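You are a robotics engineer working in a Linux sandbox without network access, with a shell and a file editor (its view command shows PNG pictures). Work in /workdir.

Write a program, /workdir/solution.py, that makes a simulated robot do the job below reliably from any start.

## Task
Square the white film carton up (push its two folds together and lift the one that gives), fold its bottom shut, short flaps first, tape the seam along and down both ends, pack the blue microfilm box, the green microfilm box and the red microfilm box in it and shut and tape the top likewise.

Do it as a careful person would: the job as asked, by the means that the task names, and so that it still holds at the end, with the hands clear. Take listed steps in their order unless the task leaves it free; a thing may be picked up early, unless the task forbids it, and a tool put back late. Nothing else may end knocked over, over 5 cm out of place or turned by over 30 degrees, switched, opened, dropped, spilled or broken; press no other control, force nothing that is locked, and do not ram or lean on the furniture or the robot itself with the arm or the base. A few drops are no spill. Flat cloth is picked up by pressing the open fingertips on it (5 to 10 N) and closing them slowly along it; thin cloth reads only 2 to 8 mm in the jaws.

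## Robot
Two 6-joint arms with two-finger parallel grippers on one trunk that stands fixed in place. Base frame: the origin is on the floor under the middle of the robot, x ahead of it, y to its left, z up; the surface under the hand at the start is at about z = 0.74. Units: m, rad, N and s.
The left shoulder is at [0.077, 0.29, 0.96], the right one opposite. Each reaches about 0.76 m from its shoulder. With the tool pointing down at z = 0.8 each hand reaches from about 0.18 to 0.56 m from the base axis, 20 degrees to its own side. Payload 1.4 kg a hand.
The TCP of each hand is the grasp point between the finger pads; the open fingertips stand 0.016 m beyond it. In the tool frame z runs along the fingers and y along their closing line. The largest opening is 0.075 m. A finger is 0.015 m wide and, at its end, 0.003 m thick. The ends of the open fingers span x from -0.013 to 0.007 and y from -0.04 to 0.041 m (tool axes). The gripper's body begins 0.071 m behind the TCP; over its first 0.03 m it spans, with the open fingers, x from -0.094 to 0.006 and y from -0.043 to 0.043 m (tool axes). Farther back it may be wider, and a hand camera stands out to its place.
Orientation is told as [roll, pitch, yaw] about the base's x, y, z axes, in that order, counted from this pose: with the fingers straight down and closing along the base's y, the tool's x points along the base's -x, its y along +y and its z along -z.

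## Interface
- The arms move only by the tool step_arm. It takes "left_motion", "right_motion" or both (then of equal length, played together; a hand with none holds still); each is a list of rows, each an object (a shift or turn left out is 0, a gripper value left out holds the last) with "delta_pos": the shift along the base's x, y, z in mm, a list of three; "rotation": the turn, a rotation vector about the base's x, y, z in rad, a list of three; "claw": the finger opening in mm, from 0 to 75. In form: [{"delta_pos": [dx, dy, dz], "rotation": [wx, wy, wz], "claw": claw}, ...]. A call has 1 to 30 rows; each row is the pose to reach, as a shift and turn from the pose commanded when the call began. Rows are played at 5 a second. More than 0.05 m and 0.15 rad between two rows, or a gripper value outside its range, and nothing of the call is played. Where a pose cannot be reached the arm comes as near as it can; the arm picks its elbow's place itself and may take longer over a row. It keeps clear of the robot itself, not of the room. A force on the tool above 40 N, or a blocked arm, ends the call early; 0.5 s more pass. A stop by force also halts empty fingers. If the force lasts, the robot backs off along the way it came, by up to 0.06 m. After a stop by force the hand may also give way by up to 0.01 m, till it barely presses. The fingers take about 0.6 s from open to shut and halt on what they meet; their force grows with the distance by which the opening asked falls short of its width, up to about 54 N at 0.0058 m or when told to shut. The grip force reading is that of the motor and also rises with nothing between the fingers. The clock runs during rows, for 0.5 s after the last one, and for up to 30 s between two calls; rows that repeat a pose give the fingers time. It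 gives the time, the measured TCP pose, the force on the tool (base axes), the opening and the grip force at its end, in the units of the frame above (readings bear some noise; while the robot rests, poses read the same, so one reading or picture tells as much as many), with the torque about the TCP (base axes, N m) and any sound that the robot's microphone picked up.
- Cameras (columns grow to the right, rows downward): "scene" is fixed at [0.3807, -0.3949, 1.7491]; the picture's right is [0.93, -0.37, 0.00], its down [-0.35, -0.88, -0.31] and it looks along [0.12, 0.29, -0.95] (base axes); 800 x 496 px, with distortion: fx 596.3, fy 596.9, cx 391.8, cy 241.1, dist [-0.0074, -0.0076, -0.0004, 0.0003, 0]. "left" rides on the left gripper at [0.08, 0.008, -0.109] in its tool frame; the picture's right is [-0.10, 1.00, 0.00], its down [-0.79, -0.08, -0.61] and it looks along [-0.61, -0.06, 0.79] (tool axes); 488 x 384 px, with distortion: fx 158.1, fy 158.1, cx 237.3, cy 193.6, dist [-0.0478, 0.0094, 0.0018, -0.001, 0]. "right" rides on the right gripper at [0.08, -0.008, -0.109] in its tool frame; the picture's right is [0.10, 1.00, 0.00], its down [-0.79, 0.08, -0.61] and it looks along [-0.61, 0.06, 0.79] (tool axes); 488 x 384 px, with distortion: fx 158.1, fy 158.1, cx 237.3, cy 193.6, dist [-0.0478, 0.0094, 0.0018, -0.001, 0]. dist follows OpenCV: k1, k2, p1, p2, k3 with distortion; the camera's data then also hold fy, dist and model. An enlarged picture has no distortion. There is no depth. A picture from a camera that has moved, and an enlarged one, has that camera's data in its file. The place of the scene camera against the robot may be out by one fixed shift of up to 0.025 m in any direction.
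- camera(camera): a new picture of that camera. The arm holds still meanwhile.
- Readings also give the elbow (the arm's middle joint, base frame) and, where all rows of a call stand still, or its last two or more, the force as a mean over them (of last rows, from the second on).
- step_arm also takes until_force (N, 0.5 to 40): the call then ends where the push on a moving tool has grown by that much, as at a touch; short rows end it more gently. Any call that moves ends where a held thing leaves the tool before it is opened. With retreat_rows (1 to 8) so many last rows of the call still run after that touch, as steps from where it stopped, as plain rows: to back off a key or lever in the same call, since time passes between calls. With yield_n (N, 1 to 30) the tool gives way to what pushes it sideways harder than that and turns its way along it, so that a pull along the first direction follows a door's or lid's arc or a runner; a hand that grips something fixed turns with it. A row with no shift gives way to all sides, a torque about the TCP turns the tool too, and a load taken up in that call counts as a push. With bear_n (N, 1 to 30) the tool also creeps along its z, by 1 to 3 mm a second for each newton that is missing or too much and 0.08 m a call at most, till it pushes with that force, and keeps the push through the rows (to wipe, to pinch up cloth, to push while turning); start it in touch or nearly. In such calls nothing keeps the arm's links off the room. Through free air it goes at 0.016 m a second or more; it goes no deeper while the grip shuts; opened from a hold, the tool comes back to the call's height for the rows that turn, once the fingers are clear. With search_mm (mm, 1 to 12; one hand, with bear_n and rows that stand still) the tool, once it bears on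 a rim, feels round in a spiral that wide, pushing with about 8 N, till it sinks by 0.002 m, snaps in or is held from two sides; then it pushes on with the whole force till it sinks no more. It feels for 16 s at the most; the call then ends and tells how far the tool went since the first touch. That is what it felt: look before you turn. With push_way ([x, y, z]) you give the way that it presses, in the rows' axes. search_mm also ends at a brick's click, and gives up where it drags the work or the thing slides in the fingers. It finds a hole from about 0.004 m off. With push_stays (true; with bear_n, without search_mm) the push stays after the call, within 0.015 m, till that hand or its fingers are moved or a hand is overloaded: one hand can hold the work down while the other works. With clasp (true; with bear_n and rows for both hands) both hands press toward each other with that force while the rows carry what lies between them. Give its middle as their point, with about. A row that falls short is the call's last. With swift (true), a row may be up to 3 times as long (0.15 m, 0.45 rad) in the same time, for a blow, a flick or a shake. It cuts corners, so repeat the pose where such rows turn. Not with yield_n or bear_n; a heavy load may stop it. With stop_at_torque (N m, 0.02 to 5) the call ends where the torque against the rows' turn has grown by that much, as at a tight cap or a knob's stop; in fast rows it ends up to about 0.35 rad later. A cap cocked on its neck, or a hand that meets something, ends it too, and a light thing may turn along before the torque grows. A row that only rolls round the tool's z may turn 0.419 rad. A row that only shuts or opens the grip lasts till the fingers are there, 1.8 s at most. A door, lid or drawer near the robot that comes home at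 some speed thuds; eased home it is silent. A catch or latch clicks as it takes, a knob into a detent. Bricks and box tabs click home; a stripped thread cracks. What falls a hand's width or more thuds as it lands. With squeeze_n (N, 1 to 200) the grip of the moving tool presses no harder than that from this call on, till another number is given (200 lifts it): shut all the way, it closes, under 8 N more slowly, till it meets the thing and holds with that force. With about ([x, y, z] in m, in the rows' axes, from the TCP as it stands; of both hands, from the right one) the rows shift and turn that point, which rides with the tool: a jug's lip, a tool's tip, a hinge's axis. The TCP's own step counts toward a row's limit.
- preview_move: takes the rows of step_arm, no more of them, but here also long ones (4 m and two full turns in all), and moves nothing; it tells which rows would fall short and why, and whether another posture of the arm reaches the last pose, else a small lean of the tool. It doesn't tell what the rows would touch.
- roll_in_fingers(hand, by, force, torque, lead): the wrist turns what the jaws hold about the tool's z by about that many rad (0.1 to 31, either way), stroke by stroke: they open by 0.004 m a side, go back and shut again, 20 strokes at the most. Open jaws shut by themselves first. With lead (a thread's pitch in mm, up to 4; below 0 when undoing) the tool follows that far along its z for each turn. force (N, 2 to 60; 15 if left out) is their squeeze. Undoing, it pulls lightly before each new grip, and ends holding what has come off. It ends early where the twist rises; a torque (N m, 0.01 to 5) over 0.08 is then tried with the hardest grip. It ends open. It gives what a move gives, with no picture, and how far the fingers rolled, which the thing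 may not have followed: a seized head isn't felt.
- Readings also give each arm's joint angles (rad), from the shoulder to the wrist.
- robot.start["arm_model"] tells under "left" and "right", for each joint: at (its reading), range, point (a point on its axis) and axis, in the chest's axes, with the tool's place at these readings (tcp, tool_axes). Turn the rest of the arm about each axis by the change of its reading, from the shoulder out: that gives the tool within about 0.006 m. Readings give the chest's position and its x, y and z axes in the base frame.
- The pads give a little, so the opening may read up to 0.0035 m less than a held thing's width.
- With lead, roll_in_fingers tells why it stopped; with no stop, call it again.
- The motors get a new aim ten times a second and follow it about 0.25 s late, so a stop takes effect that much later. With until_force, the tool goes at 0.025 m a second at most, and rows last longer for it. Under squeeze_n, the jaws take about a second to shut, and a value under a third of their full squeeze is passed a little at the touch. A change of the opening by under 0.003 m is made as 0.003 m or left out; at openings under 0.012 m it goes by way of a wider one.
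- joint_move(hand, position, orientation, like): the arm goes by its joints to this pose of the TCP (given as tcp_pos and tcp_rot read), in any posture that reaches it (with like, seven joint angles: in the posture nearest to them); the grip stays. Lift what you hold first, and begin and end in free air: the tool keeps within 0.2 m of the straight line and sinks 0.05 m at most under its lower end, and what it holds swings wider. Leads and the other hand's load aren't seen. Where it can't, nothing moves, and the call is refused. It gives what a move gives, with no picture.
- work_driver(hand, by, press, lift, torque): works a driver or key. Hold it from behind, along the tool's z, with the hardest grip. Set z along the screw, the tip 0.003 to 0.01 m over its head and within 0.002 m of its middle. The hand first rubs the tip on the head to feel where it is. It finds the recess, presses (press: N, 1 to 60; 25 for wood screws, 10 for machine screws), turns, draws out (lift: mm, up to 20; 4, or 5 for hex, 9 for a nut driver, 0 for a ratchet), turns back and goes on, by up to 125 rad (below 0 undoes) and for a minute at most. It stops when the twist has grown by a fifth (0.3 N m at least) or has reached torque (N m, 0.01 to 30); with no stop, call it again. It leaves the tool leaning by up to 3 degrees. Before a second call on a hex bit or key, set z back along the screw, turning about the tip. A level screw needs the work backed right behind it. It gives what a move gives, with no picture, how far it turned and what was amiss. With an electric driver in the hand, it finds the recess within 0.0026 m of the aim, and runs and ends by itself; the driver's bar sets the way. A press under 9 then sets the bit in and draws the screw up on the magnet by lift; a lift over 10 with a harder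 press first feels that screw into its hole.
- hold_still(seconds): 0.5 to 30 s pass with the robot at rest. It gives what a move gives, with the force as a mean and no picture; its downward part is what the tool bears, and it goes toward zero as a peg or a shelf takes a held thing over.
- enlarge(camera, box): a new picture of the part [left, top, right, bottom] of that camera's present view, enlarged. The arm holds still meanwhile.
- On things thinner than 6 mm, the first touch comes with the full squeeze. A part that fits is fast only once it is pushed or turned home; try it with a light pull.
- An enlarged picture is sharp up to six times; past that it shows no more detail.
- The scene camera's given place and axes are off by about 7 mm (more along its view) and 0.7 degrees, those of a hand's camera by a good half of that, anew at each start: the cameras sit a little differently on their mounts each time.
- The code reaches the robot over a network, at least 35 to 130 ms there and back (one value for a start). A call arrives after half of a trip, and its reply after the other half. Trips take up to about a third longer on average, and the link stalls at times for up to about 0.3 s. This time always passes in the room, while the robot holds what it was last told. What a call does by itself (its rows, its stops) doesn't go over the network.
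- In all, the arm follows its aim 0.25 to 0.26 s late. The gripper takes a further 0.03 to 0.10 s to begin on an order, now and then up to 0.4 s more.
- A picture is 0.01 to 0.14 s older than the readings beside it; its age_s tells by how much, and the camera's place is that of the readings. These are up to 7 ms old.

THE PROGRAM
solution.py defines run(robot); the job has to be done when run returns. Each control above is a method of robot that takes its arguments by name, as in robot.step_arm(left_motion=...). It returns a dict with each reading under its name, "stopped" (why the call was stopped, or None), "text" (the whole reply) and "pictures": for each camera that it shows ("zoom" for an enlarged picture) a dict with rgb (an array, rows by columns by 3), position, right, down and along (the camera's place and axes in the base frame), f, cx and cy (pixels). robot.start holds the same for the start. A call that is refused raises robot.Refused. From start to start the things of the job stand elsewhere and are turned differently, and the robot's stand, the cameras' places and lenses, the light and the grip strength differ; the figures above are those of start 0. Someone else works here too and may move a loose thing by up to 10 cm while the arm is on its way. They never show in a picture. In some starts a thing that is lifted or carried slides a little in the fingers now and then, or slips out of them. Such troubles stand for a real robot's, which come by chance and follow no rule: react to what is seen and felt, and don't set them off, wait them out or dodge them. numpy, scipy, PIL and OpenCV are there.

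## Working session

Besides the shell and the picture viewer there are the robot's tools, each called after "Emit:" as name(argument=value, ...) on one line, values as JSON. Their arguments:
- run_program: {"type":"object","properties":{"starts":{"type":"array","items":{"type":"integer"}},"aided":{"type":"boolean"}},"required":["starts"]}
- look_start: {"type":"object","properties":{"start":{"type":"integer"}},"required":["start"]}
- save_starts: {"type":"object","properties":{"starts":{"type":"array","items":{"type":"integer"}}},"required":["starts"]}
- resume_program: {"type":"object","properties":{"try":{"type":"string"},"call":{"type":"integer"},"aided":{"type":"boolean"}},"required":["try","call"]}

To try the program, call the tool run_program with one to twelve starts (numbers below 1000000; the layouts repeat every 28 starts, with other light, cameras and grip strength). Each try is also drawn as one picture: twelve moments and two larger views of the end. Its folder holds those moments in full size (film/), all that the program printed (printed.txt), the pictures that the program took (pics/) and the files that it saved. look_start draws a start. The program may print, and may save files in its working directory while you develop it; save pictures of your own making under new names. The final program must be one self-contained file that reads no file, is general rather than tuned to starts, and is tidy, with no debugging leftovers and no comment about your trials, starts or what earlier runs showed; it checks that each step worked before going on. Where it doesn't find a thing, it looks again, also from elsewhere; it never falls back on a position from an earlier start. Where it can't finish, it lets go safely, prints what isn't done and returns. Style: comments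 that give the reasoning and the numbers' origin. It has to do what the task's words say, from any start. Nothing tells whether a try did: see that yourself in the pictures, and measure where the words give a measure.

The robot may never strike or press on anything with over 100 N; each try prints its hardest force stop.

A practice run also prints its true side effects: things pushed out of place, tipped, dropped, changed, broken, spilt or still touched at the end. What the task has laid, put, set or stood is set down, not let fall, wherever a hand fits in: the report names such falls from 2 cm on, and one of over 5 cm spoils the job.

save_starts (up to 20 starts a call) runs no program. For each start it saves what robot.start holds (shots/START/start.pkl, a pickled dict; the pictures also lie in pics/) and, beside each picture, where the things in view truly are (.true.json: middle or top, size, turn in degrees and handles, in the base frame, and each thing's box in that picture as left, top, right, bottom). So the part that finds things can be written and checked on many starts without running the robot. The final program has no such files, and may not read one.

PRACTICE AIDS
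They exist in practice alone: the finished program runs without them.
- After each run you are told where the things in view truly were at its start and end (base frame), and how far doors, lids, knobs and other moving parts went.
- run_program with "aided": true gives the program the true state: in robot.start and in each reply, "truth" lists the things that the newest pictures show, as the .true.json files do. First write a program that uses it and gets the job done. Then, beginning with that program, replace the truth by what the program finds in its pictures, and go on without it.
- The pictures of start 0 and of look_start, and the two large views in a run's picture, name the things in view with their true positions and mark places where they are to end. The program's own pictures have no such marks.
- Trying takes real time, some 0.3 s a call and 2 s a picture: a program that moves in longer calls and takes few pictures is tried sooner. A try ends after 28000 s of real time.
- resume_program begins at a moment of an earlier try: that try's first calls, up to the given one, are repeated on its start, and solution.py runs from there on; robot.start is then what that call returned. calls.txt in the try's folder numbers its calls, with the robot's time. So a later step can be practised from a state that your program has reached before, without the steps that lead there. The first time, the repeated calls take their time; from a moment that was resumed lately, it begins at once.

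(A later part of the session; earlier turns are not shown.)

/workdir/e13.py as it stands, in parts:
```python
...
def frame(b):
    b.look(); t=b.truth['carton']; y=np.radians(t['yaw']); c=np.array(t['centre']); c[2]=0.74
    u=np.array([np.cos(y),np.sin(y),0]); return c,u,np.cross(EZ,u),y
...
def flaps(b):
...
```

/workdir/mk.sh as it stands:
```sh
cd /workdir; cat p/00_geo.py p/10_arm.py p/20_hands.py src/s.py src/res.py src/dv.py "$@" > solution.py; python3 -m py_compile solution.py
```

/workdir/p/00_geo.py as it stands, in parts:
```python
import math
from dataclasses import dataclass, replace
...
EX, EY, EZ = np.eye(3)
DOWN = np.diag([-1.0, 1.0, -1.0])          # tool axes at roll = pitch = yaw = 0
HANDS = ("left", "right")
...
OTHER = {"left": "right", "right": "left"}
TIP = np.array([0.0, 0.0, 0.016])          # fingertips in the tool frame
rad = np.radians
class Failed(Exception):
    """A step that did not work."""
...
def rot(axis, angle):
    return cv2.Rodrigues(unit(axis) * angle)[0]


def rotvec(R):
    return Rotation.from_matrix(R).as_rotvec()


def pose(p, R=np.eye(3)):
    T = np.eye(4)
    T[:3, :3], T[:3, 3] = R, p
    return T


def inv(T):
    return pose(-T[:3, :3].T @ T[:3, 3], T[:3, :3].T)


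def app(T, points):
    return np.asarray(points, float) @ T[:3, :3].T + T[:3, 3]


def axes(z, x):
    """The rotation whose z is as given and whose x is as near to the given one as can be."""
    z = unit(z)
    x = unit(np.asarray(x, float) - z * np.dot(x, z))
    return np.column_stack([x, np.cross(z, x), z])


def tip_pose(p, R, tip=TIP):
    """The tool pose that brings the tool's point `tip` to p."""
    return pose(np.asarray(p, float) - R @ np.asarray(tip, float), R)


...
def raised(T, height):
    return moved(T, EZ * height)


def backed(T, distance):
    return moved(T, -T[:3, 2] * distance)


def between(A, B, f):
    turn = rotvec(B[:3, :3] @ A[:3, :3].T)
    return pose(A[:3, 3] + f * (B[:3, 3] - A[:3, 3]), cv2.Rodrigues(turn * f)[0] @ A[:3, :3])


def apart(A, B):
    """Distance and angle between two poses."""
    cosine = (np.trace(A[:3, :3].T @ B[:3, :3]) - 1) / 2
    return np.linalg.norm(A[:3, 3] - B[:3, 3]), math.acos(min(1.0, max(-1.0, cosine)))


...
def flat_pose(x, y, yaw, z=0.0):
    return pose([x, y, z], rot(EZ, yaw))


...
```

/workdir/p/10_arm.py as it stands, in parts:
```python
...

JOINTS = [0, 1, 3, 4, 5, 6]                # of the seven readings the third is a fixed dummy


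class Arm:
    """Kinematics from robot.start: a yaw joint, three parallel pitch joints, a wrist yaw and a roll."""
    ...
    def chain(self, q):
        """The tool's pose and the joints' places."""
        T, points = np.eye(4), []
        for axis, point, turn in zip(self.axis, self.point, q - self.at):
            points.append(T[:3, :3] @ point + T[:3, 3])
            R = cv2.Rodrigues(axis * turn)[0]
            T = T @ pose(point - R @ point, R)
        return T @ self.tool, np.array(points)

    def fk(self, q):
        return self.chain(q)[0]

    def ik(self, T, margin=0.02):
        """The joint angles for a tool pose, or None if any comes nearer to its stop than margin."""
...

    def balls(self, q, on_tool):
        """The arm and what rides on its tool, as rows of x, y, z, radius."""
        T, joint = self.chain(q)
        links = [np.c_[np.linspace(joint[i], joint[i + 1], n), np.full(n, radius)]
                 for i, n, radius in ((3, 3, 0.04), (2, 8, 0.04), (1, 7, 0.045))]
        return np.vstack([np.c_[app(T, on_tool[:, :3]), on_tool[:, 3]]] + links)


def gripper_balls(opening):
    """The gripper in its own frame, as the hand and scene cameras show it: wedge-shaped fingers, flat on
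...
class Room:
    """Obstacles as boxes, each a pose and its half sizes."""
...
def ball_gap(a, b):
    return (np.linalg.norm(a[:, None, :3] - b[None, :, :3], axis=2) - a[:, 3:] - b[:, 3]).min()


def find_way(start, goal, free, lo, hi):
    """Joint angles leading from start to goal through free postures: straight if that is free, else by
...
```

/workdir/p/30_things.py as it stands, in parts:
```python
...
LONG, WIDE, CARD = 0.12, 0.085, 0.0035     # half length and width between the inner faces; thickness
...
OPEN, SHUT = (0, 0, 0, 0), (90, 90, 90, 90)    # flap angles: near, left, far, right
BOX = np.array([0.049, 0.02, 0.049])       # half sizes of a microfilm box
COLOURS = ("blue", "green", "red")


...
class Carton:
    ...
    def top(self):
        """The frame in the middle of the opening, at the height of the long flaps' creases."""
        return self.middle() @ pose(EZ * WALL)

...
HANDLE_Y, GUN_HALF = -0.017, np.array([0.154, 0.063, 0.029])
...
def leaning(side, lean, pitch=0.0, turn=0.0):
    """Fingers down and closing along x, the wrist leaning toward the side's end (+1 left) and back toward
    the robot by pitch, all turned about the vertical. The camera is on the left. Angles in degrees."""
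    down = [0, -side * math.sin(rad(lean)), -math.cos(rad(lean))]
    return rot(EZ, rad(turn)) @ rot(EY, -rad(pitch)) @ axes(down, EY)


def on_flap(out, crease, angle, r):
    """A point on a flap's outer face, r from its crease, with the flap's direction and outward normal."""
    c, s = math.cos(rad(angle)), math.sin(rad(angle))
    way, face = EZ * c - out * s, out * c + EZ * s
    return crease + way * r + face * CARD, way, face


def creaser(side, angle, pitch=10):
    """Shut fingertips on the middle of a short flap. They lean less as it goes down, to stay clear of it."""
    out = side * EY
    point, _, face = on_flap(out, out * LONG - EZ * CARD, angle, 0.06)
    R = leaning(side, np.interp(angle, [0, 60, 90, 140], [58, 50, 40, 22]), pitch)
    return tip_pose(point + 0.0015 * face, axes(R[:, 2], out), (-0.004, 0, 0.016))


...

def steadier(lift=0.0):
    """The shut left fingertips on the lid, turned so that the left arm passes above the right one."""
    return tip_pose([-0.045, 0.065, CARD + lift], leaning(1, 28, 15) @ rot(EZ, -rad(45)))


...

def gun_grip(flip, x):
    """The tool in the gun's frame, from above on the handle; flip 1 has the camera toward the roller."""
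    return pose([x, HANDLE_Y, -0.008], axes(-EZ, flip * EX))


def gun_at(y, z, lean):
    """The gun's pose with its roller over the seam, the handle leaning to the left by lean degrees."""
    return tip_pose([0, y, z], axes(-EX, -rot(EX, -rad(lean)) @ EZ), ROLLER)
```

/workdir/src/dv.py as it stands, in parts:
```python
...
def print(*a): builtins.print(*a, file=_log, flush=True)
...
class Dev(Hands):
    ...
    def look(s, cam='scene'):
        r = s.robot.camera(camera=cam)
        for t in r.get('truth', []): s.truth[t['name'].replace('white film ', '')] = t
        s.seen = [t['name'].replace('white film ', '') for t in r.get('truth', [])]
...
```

```bash
cd /workdir; python3 - <<'E'
s=open('p/30_things.py').read()
i=s.index('def creaser'); j=s.index('def steadier')
s=s[:i]+'''def creaser(side, angle):
    """Shut fingertips on the middle of a short flap. The left hand has its slanted side toward the flap,
    so it must lean farther to stay clear of it."""
    out = side * EY
    point, _, face = on_flap(out, out * LONG - EZ * CARD, angle, 0.06)
    lean = np.interp(angle, [0, 105], [58, 34] if side > 0 else [35, 20])
    return tip_pose(point + 0.0015 * face, leaning(side, lean, 15 if side > 0 else 25))


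def presser(height):
    """The right gripper with its slanted side level, which is long enough to lie on both short flaps."""
    z = rot(EZ, rad(2)) @ rot(EX, -rad(49.5)) @ EY
    return tip_pose([-0.034, 0.066, height], axes(z, EZ), (-0.006, 0, 0.016))


def far_grip(angle):
    """The left jaws round the left edge of the far flap. They point nearly along its crease, so that
    folding it is mostly a roll of the wrist."""
    point, way, face = on_flap(EX, EX * WIDE, angle, 0.052)
    return pose(point - face * CARD / 2 + EY * 0.103, axes(-way * math.cos(rad(70)) - EY * math.sin(rad(70)), -way))


def anchor(angle, lift=0.0):
    """The right fingertips on the far flap."""
    point, _, face = on_flap(EX, EX * WIDE, angle, 0.045)
    return tip_pose(point + face * lift - EY * 0.06, leaning(-1, 18, 18))


def holder(angle, lift=0.0):
    """The left hand, open by STRADDLE, with its near fingertip on the near flap. When that is shut, the
    other fingertip is on the far flap."""
    point, _, face = on_flap(-EX, -EX * WIDE, angle, WIDE - 0.018)
    R = leaning(1, 36, np.interp(angle, [0, 90], [15, 0]), 22)
    return tip_pose(point + face * lift + EY * 0.078, R, TIP - np.sign(R[0, 1]) * EY * (STRADDLE / 2 + 0.001))


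'''+s[j:]
s=s.replace('COLOURS = ("blue", "green", "red")','COLOURS = ("blue", "green", "red")\nSTRADDLE = 0.038                           # the opening with which one hand holds both long flaps down')
i=s.index('def gun_grip'); j=s.index('def gun_at')
s=s[:i]+'''def gun_grip(flip, x, lean=0):
    """The tool in the gun's frame, from above on the handle; flip 1 has the camera toward the roller.
    With a lean the wrist stays back toward the handle's end."""
    return backed(pose([x, HANDLE_Y, 0], rot(EY, -rad(lean)) @ axes(-EZ, flip * EX)), -0.008)


def box_grip(flip, x=0.0, lean=0, tilt=0, depth=0.014):
    """The tool in a box's frame (x along it, z up), on its two large faces and depth below its top."""
    return pose([x, 0, BOX[2] - depth], rot(EX, rad(tilt)) @ rot(EY, -rad(lean)) @ axes(-EZ, flip * EX))


'''+s[j:]
open('p/30_things.py','w').write(s)

s=open('p/10_arm.py').read()
s=s.replace('''        """The tool's pose and the joints' places."""
        T, points = np.eye(4), []
        for axis, point, turn in zip(self.axis, self.point, q - self.at):
            points.append(T[:3, :3] @ point + T[:3, 3])
''','''        """The tool's pose, and the joints' places and axes."""
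        T, points, directions = np.eye(4), [], []
        for axis, point, turn in zip(self.axis, self.point, q - self.at):
            points.append(T[:3, :3] @ point + T[:3, 3])
            directions.append(T[:3, :3] @ axis)
''').replace("return T @ self.tool, np.array(points)","return T @ self.tool, np.array(points), np.array(directions)")
s=s.replace("T, joint = self.chain(q)","T, joint, _ = self.chain(q)")
s=s.replace('''    def balls(self, q, on_tool):''','''    def against(self, T, loads):
        """The pose to ask for so that the tool comes to rest at T under these loads, each a point of the
        tool and the force on it. The joints give like springs, so this also sets the force of a push."""
        q = self.ik(T, -1.0)
        if q is None:
            raise Failed("a pose is out of reach")
        _, points, directions = self.chain(q)
        torque = sum((np.cross(app(T, at) - points, force) * directions).sum(1) for at, force in loads)
        return self.fk(q - torque / STIFFNESS)

    def balls(self, q, on_tool):''')
s=s.replace("is a fixed dummy\n","is a fixed dummy\nSTIFFNESS = np.array([300, 350, 350, 17, 13.5, 11.5])     # N m / rad: joint torque over lag, as read\n")
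open('p/10_arm.py','w').write(s)
E
cat > p/20_hands.py <<'E'


# ---------------------------------------------------------------- moving

ARM_GAP = 0.03                             # the robot refuses to bring its arms much nearer to each other
NO_BALLS = np.zeros((0, 4))


class Hands:
    """Both arms: what they were last told, where they are, and moves along lines or round obstacles."""

    def __init__(self, robot):
        self.robot = robot
        self.reply = robot.start
        self.arm = {h: Arm(robot.start, h) for h in HANDS}
        self.aim = {h: self.at(h) for h in HANDS}
        self.load = {h: NO_BALLS for h in HANDS}               # balls of what is carried, in the tool frame
        self.weight = {h: [] for h in HANDS}                   # and its weight as a load

    def obstacles(self):
        return {}

    def at(self, hand):
        turn = Rotation.from_euler("xyz", self.reply[hand + "_tcp_rot"]).as_matrix()
        return pose(self.reply[hand + "_tcp_pos"], turn @ DOWN)

    def joints(self, hand):
        return np.array(self.reply[hand + "_joint angles"])[JOINTS]

    def width(self, hand):
        return self.reply[hand + "_width"]

    def shape(self, hand, opening=None):
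        return np.vstack([gripper_balls(self.width(hand) if opening is None else opening), self.load[hand]])

    def carry(self, hand, grip=None, balls=NO_BALLS, weight=0.0, middle=(0, 0, 0)):
        """Note what a hand holds; grip is the tool's pose in the thing's frame."""
        back = np.eye(4) if grip is None else inv(grip)
        self.load[hand] = np.c_[app(back, balls[:, :3]), balls[:, 3]]
        self.weight[hand] = [(app(back, middle), -weight * EZ)]

    def pushing(self, hand, T, force=(0, 0, 0), at=TIP):
        """The aim with which the tool rests at T, bears what it carries and pushes with this force."""
        return self.arm[hand].against(T, self.weight[hand] + [(at, -np.asarray(force, float))])

    def wait(self, seconds):
        self.reply = self.robot.hold_still(seconds=seconds)

    def go(self, left=None, right=None, step=0.03, turn=0.1, claw=None, rest=0, **options):
        """Straight moves through one pose or a list of them for each hand, by step and turn a row, with
        `rest` still rows at the end. claw gives openings in m."""
        claw = claw or {}
        ways = {h: [self.aim[h]] + (T if isinstance(T, list) else [T])
                for h, T in zip(HANDS, (left, right)) if T is not None}
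        count = max([len(w) for w in ways.values()] + [2])
        ways.update({h: [self.aim[h]] * count for h in claw if h not in ways})
        rows = []
        for k in range(count - 1):
            n = max(1, math.ceil(max(max(np.divide(apart(w[k], w[k + 1]), (step, turn))) for w in ways.values())))
            rows += [{h: between(w[k], w[k + 1], (i + 1) / n) for h, w in ways.items()} for i in range(n)]
        rows += rows[-1:] * rest
        while rows:
            motion = {h + "_motion": [{"delta_pos": (1e3 * (row[h][:3, 3] - self.aim[h][:3, 3])).tolist(),
                                       "rotation": rotvec(row[h][:3, :3] @ self.aim[h][:3, :3].T).tolist(),
                                       **({"claw": 1e3 * claw[h]} if h in claw else {})} for row in rows[:30]]
                      for h in ways}
            self.reply = self.robot.step_arm(**motion, **options)
            self.after_step()  #D
            why = self.reply["stopped"] or ("out of reach" if "out of reach" in self.reply["text"] else None)
            if why is None:
                self.aim.update(rows[:30][-1])
                rows = rows[30:]
                continue
            # After a stop the robot counts on from where the tools are.
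            self.aim.update({h: self.at(h) for h in ways})
            if "left the tool" not in why or any(len(self.load[h]) for h in ways):
                raise Failed("a move was cut short: " + why)
            # A flap sliding off an empty hand counts as a lost load, too; that move simply goes on.
            rows = rows[int(re.search(r"row (\d+)", why).group(1)) - 1:]
            rows = [{h: between(self.aim[h], rows[0][h], f) for h in ways} for f in (0.33, 0.67)] + rows

    def move(self, hand, poses, claw=None, **options):
        self.go(**{hand: poses}, claw=None if claw is None else {hand: claw}, **options)

    def jaws(self, hand, opening, **options):
        self.go(claw={hand: opening}, rest=2, **options)

    def relax(self, hand):
        """Stop pushing: aim at where the tool is."""
        self.move(hand, self.pushing(hand, self.at(hand)), step=0.01)

    def room(self, ignore=()):
        return Room({name: box for name, box in self.obstacles().items() if not name.startswith(tuple(ignore))})

    def clearance(self, hand, poses, shape, room, margin=0.06):
        """The least gap to the obstacles over these poses; -1 if one of them is out of reach."""
        joints = []
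        for T in poses:
            joints.append(self.arm[hand].ik(T, margin))
            if joints[-1] is None:
                return -1.0
        return min(room.gaps(self.arm[hand].balls(q, shape)).min() for q in joints)

    def travel(self, hand, goal, claw=None, ignore=(), margin=0.025, step=0.04):
        """Bring one hand to a pose, round the obstacles and the other arm."""
        arm, other = self.arm[hand], OTHER[hand]
        goal = self.pushing(hand, goal)
        start, end = arm.ik(self.aim[hand], -0.01), arm.ik(goal, 0.0)
        if end is None:
            raise Failed("a pose is out of the %s arm's reach" % hand)
        start = self.joints(hand) if start is None else start
        room = self.room(ignore)
        shape = self.shape(hand) if claw is None else np.vstack([self.shape(hand), gripper_balls(claw)])
        fellow = self.arm[other].balls(self.joints(other), self.shape(other))[::2]

        def gaps(q):
            balls = arm.balls(q, shape)
            return np.append(room.gaps(balls), ball_gap(balls[::2], fellow) - ARM_GAP)

        # What is nearer than the margin at either end may be passed as near as that, but only near that end.
        ends = [(q, np.minimum(gaps(q), margin) - 0.003) for q in (start, end)]

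        def free(q):
            need = np.min([least + 0.06 * np.abs(q - there).max() for there, least in ends], axis=0)
            return np.all(gaps(q) > np.minimum(need, margin - 0.003))

        way = find_way(start, end, free, np.maximum(arm.lo + 0.05, [-1.6, -1, 0.4, -2, 0, -3]), arm.hi - 0.05)
        if way is None:
            raise Failed("no free way for the %s arm" % hand)
        poses = []
        for a, b in zip(way, way[1:]):
            n = int(max(np.abs(b - a).max() / 0.09, apart(arm.fk(a), arm.fk(b))[0] / (0.8 * step))) + 1
            poses += [arm.fk(a + (b - a) * (i + 1) / n) for i in range(n)] + [arm.fk(b)]
        self.move(hand, poses[:-1], claw, step=step + 0.008, turn=0.145)
E
sed -i 's/^import math$/import math\nimport re/' p/00_geo.py
cat > t8.py <<'E'
exec(open('dev.py').read())
gb=gripper_balls(0.07)
def truth(s): return {t['name'].replace('white film ',''):t for f in glob.glob(f'shots/{s}/pics/*.true.json') for t in (lambda j: j if isinstance(j,list) else j['things'])(json.load(open(f)))}
for s in range(28):
    T=truth(s); o=''
    for c in COLOURS:
        t=T[c+' microfilm box']; B=flat_pose(*t['centre'][:2],rad(t['yaw']),0.789); best=None
        for tilt in (0,10,-10,20,-20,30,-30):
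            for lean in (0,15,-15,30,-30,45,-45,60,-60):
                for flip in (1,-1):
                    for x in (0,-0.025,0.025):
                        G=box_grip(flip,x,lean,tilt)
                        if best is None and A['left'].ik(B@G,0.06) is not None and A['left'].ik(backed(B@G,0.05),0.06) is not None and A['left'].ik(raised(B@G,0.02),0.06) is not None: best=(tilt,lean,flip,x)
        if best is None or best[0]!=0 or abs(best[1])>30: o+=' %s %s %s'%(t['centre'][:2],t['yaw'],best)
    if o: print(s,o)
E
python3 t8.py
```

```text
1  [0.625, 0.081] 37.0 (0, 45, 1, -0.025) [0.638, 0.27] 75.0 (-10, 45, -1, 0.025)
6  [0.665, 0.073] 20.0 (0, 45, -1, -0.025)
9  [0.592, 0.159] 83.0 (-10, 0, 1, 0)
13  [0.665, 0.041] -72.0 (0, 60, -1, -0.025)
14  [0.674, 0.22] -40.0 (0, 45, -1, 0)
18  [0.611, 0.024] 95.0 (0, -45, -1, 0.025)
23  [0.662, 0.261] -124.0 (0, -45, -1, 0)
25  [0.694, 0.037] -100.0 None
27  [0.672, 0.229] 69.0 (-20, 0, 1, -0.025)
```

```bash
cd /workdir; ls; ls p src
```

```text
__pycache__
dev.py
e1.py
e10.py
e11.py
e12.py
e13.py
e14.py
e15.py
e16.py
e17.py
e18.py
e19.py
e2.py
e20.py
e21.py
e22.py
e23.py
e24.py
e25.py
e26.py
e3.py
e4.py
e5.py
e6.py
e7.py
e8.py
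e9.py
lg.sh
mk.sh
mks.py
p
pics
res.py
runs
sh.py
shots
solution.py
src
start0
t1.py
t2.py
t3.py
t4.py
t5.py
t6.py
t7.py
t8.py
v
p:
00_geo.py
10_arm.py
20_hands.py
30_things.py

src:
bot.py
cam.py
cl.py
dv.py
gun.py
hit.py
kin.py
quiet.py
res.py
ro.py
s.py
s6.py
t.py
tp.py
```

```bash
cd /workdir; cat p/00_geo.py p/10_arm.py
```

```text
import math
import re
from dataclasses import dataclass, replace
import cv2
import numpy as np
from scipy.spatial.transform import Rotation

EX, EY, EZ = np.eye(3)
DOWN = np.diag([-1.0, 1.0, -1.0])          # tool axes at roll = pitch = yaw = 0
HANDS = ("left", "right")
SIDE = {"left": 1.0, "right": -1.0}        # sign of y on each hand's own side
OTHER = {"left": "right", "right": "left"}
TIP = np.array([0.0, 0.0, 0.016])          # fingertips in the tool frame
rad = np.radians


class Failed(Exception):
    """A step that did not work."""


# ---------------------------------------------------------------- geometry

def unit(v):
    v = np.asarray(v, float)
    return v / np.linalg.norm(v)


def rot(axis, angle):
    return cv2.Rodrigues(unit(axis) * angle)[0]


def rotvec(R):
    return Rotation.from_matrix(R).as_rotvec()


def pose(p, R=np.eye(3)):
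    T = np.eye(4)
    T[:3, :3], T[:3, 3] = R, p
    return T


def inv(T):
    return pose(-T[:3, :3].T @ T[:3, 3], T[:3, :3].T)


def app(T, points):
    return np.asarray(points, float) @ T[:3, :3].T + T[:3, 3]


def axes(z, x):
    """The rotation whose z is as given and whose x is as near to the given one as can be."""
    z = unit(z)
    x = unit(np.asarray(x, float) - z * np.dot(x, z))
    return np.column_stack([x, np.cross(z, x), z])


def tip_pose(p, R, tip=TIP):
    """The tool pose that brings the tool's point `tip` to p."""
    return pose(np.asarray(p, float) - R @ np.asarray(tip, float), R)


def moved(T, shift):
    return pose(T[:3, 3] + shift, T[:3, :3])


def raised(T, height):
    return moved(T, EZ * height)


def backed(T, distance):
    return moved(T, -T[:3, 2] * distance)


def between(A, B, f):
    turn = rotvec(B[:3, :3] @ A[:3, :3].T)
    return pose(A[:3, 3] + f * (B[:3, 3] - A[:3, 3]), cv2.Rodrigues(turn * f)[0] @ A[:3, :3])


def apart(A, B):
    """Distance and angle between two poses."""
    cosine = (np.trace(A[:3, :3].T @ B[:3, :3]) - 1) / 2
    return np.linalg.norm(A[:3, 3] - B[:3, 3]), math.acos(min(1.0, max(-1.0, cosine)))


def wrap(angle, period=2 * np.pi):
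    return (angle + period / 2) % period - period / 2


def flat_pose(x, y, yaw, z=0.0):
    return pose([x, y, z], rot(EZ, yaw))


def yaw_of(T):
    return math.atan2(T[1, 0], T[0, 0])


# ---------------------------------------------------------------- the arms

JOINTS = [0, 1, 3, 4, 5, 6]                # of the seven readings the third is a fixed dummy
STIFFNESS = np.array([300, 350, 350, 17, 13.5, 11.5])     # N m / rad: joint torque over lag, as read


class Arm:
    """Kinematics from robot.start: a yaw joint, three parallel pitch joints, a wrist yaw and a roll."""

    def __init__(self, start, hand):
        model = start["arm_model"][hand]
        chest = pose(start["chest position"], np.array(start["chest axes"]).T)
        self.at = np.array(model["at"])[JOINTS]
        self.axis = np.array([unit(chest[:3, :3] @ model["axis"][i]) for i in JOINTS])
        self.point = app(chest, np.array(model["point"])[JOINTS])
        self.lo, self.hi = np.array(model["range"])[JOINTS].T
        tool = np.array(model["tool_axes"])
        self.tool = chest @ pose(model["tcp"], axes(tool[2], tool[0]))
        # The last two axes meet in the wrist point, which is fixed in the tool and lies in the arm's plane.
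        self.point[4] += self.axis[4] * np.dot(self.point[5] - self.point[4], self.axis[4])
        self.wrist = app(inv(self.tool), self.point[4])
        self.heading = math.atan2(*(self.point[3] - self.point[0])[1::-1])
        plane = (self.point - self.point[0]) @ rot(EZ, self.heading)
        self.shoulder = plane[1, [0, 2]]
        links = np.diff(plane[1:5, [0, 2]], axis=0)
        self.length, self.slope = np.hypot(*links.T), np.arctan2(links[:, 1], links[:, 0])
        self.sense = -np.sign(self.axis[1:4] @ rot(EZ, self.heading)[:, 1])

    def chain(self, q):
        """The tool's pose, and the joints' places and axes."""
        T, points, directions = np.eye(4), [], []
        for axis, point, turn in zip(self.axis, self.point, q - self.at):
            points.append(T[:3, :3] @ point + T[:3, 3])
            directions.append(T[:3, :3] @ axis)
            R = cv2.Rodrigues(axis * turn)[0]
            T = T @ pose(point - R @ point, R)
        return T @ self.tool, np.array(points), np.array(directions)

    def fk(self, q):
        return self.chain(q)[0]

    def ik(self, T, margin=0.02):
        """The joint angles for a tool pose, or None if any comes nearer to its stop than margin."""
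        wrist = app(T, self.wrist) - self.point[0]
        heading = math.atan2(wrist[1], wrist[0])
        along = T[:3, 2] @ rot(EZ, heading)
        pitch = math.atan2(along[2], along[0])
        r = math.hypot(wrist[0], wrist[1]) - self.shoulder[0] - self.length[2] * math.cos(pitch)
        h = wrist[2] - self.shoulder[1] - self.length[2] * math.sin(pitch)
        a, b = self.length[:2]
        cosine = (r * r + h * h - a * a - b * b) / (2 * a * b)
        if abs(cosine) > 0.985:            # a straight elbow has no stiffness along the arm to plan on
            return None
        bend = math.acos(cosine)
        upper = math.atan2(h, r) + math.atan2(b * math.sin(bend), a + b * cosine)
        change = wrap(np.array([upper, upper - bend, pitch]) - self.slope)
        q = self.at.copy()
        q[0] += wrap(heading - self.heading) * np.sign(self.axis[0, 2])
        q[1:4] += self.sense * wrap(np.diff(change, prepend=0.0))
        if np.any(q[:4] < self.lo[:4] + margin) or np.any(q[:4] > self.hi[:4] - margin):
            return None
        # What is left of the orientation is a turn about the fifth axis and then one about the sixth.
        rest = self.tool[:3, :3] @ self.fk(q)[:3, :3].T @ T[:3, :3] @ self.tool[:3, :3].T
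        five, six = self.axis[4:]
        turn = math.atan2(np.dot(np.cross(six, rest @ six), five), np.dot(six, rest @ six))
        rest = rot(five, -turn) @ rest
        q[4] += turn
        q[5] = wrap(q[5] + math.atan2(np.dot(np.cross(five, rest @ five), six), np.dot(five, rest @ five)))
        return q if np.all(q > self.lo + margin) and np.all(q < self.hi - margin) else None

    def against(self, T, loads):
        """The pose to ask for so that the tool comes to rest at T under these loads, each a point of the
        tool and the force on it. The joints give like springs, so this also sets the force of a push."""
        q = self.ik(T, -1.0)
        if q is None:
            raise Failed("a pose is out of reach")
        _, points, directions = self.chain(q)
        torque = sum((np.cross(app(T, at) - points, force) * directions).sum(1) for at, force in loads)
        return self.fk(q - torque / STIFFNESS)

    def balls(self, q, on_tool):
        """The arm and what rides on its tool, as rows of x, y, z, radius."""
        T, joint, _ = self.chain(q)
        links = [np.c_[np.linspace(joint[i], joint[i + 1], n), np.full(n, radius)]
                 for i, n, radius in ((3, 3, 0.04), (2, 8, 0.04), (1, 7, 0.045))]
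        return np.vstack([np.c_[app(T, on_tool[:, :3]), on_tool[:, 3]]] + links)


def gripper_balls(opening):
    """The gripper in its own frame, as the hand and scene cameras show it: wedge-shaped fingers, flat on
    the +x side and slanted on the other, then the rail, the motor, the wrist and the camera on its stalk."""
    balls = []
    for z in (0.016, 0.006, -0.005, -0.018, -0.032, -0.046, -0.06):
        slant = np.interp(-z, [-0.016, 0.03, 0.06], [-0.006, -0.045, -0.095])
        thick = np.interp(-z, [-0.016, 0.009, 0.065], [0.003, 0.007, 0.026])
        for x in np.linspace(slant, 0.007, int((0.007 - slant) / 0.022) + 2):
            balls += [(x, s * (opening / 2 + t), z, 0.0) for s in (-1, 1) for t in (0.0, thick)]
    balls += [(x, y, -0.081, 0.012) for x in np.linspace(-0.085, -0.005, 5) for y in np.linspace(-0.033, 0.033, 4)]
    balls += [(-0.044, 0, z, 0.032) for z in (-0.11, -0.135, -0.167)]
    balls += [(x, 0, -0.122, 0.01) for x in (0.0, 0.02, 0.04, 0.06)] + [(0.087, 0, -0.12, 0.02)]
    return np.array(balls)


class Room:
    """Obstacles as boxes, each a pose and its half sizes."""

    def __init__(self, boxes):
        self.names = list(boxes)
        self.R = np.array([T[:3, :3] for T, _ in boxes.values()])
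        self.middle = np.array([T[:3, 3] for T, _ in boxes.values()])
        self.half = np.array([half for _, half in boxes.values()], float)

    def gaps(self, balls):
        """How far each box is from the nearest ball."""
        d = np.abs((balls[None, :, :3] - self.middle[:, None]) @ self.R) - self.half[:, None]
        return (np.linalg.norm(np.maximum(d, 0), axis=2) + np.minimum(d.max(2), 0) - balls[:, 3]).min(1)


def ball_gap(a, b):
    return (np.linalg.norm(a[:, None, :3] - b[None, :, :3], axis=2) - a[:, 3:] - b[:, 3]).min()


def find_way(start, goal, free, lo, hi):
    """Joint angles leading from start to goal through free postures: straight if that is free, else by
    two trees grown toward each other (RRT-connect), and then with its corners cut."""
    def clear(a, b):
        n = int(np.abs(b - a).max() / 0.04) + 1
        order = sorted(range(1, n + 1), key=lambda i: -(i & -i))      # coarse to fine, to fail early
        return all(free(a + (b - a) * i / n) for i in order)

    def grow(tree, target):
        i = int(np.argmin(np.linalg.norm(np.array([path[-1] for path in tree]) - target, axis=1)))
        step = target - tree[i][-1]
        q = tree[i][-1] + step * min(1.0, 0.35 / max(np.abs(step).max(), 1e-9))
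        if not clear(tree[i][-1], q):
            return None
        tree.append(tree[i] + [q])
        return q

    if clear(start, goal):
        return [start, goal]
    dice = np.random.default_rng(0)
    trees = [[start]], [[goal]]
    for k in range(1500):
        one, other = trees[k % 2], trees[1 - k % 2]
        around = start + (goal - start) * dice.random()
        q = grow(one, np.clip(around + dice.normal(0, 0.4 + k / 600, 6), lo, hi))
        met = q
        while met is not None:
            met = grow(other, q)
            if met is not None and np.allclose(met, q):
                way = trees[0][-1] + trees[1][-1][-2::-1]
                for _ in range(40):
                    i, j = sorted(dice.integers(0, len(way), 2))
                    if j > i + 1 and clear(way[i], way[j]):
                        way = way[:i + 1] + way[j:]
                return way
    return None
```

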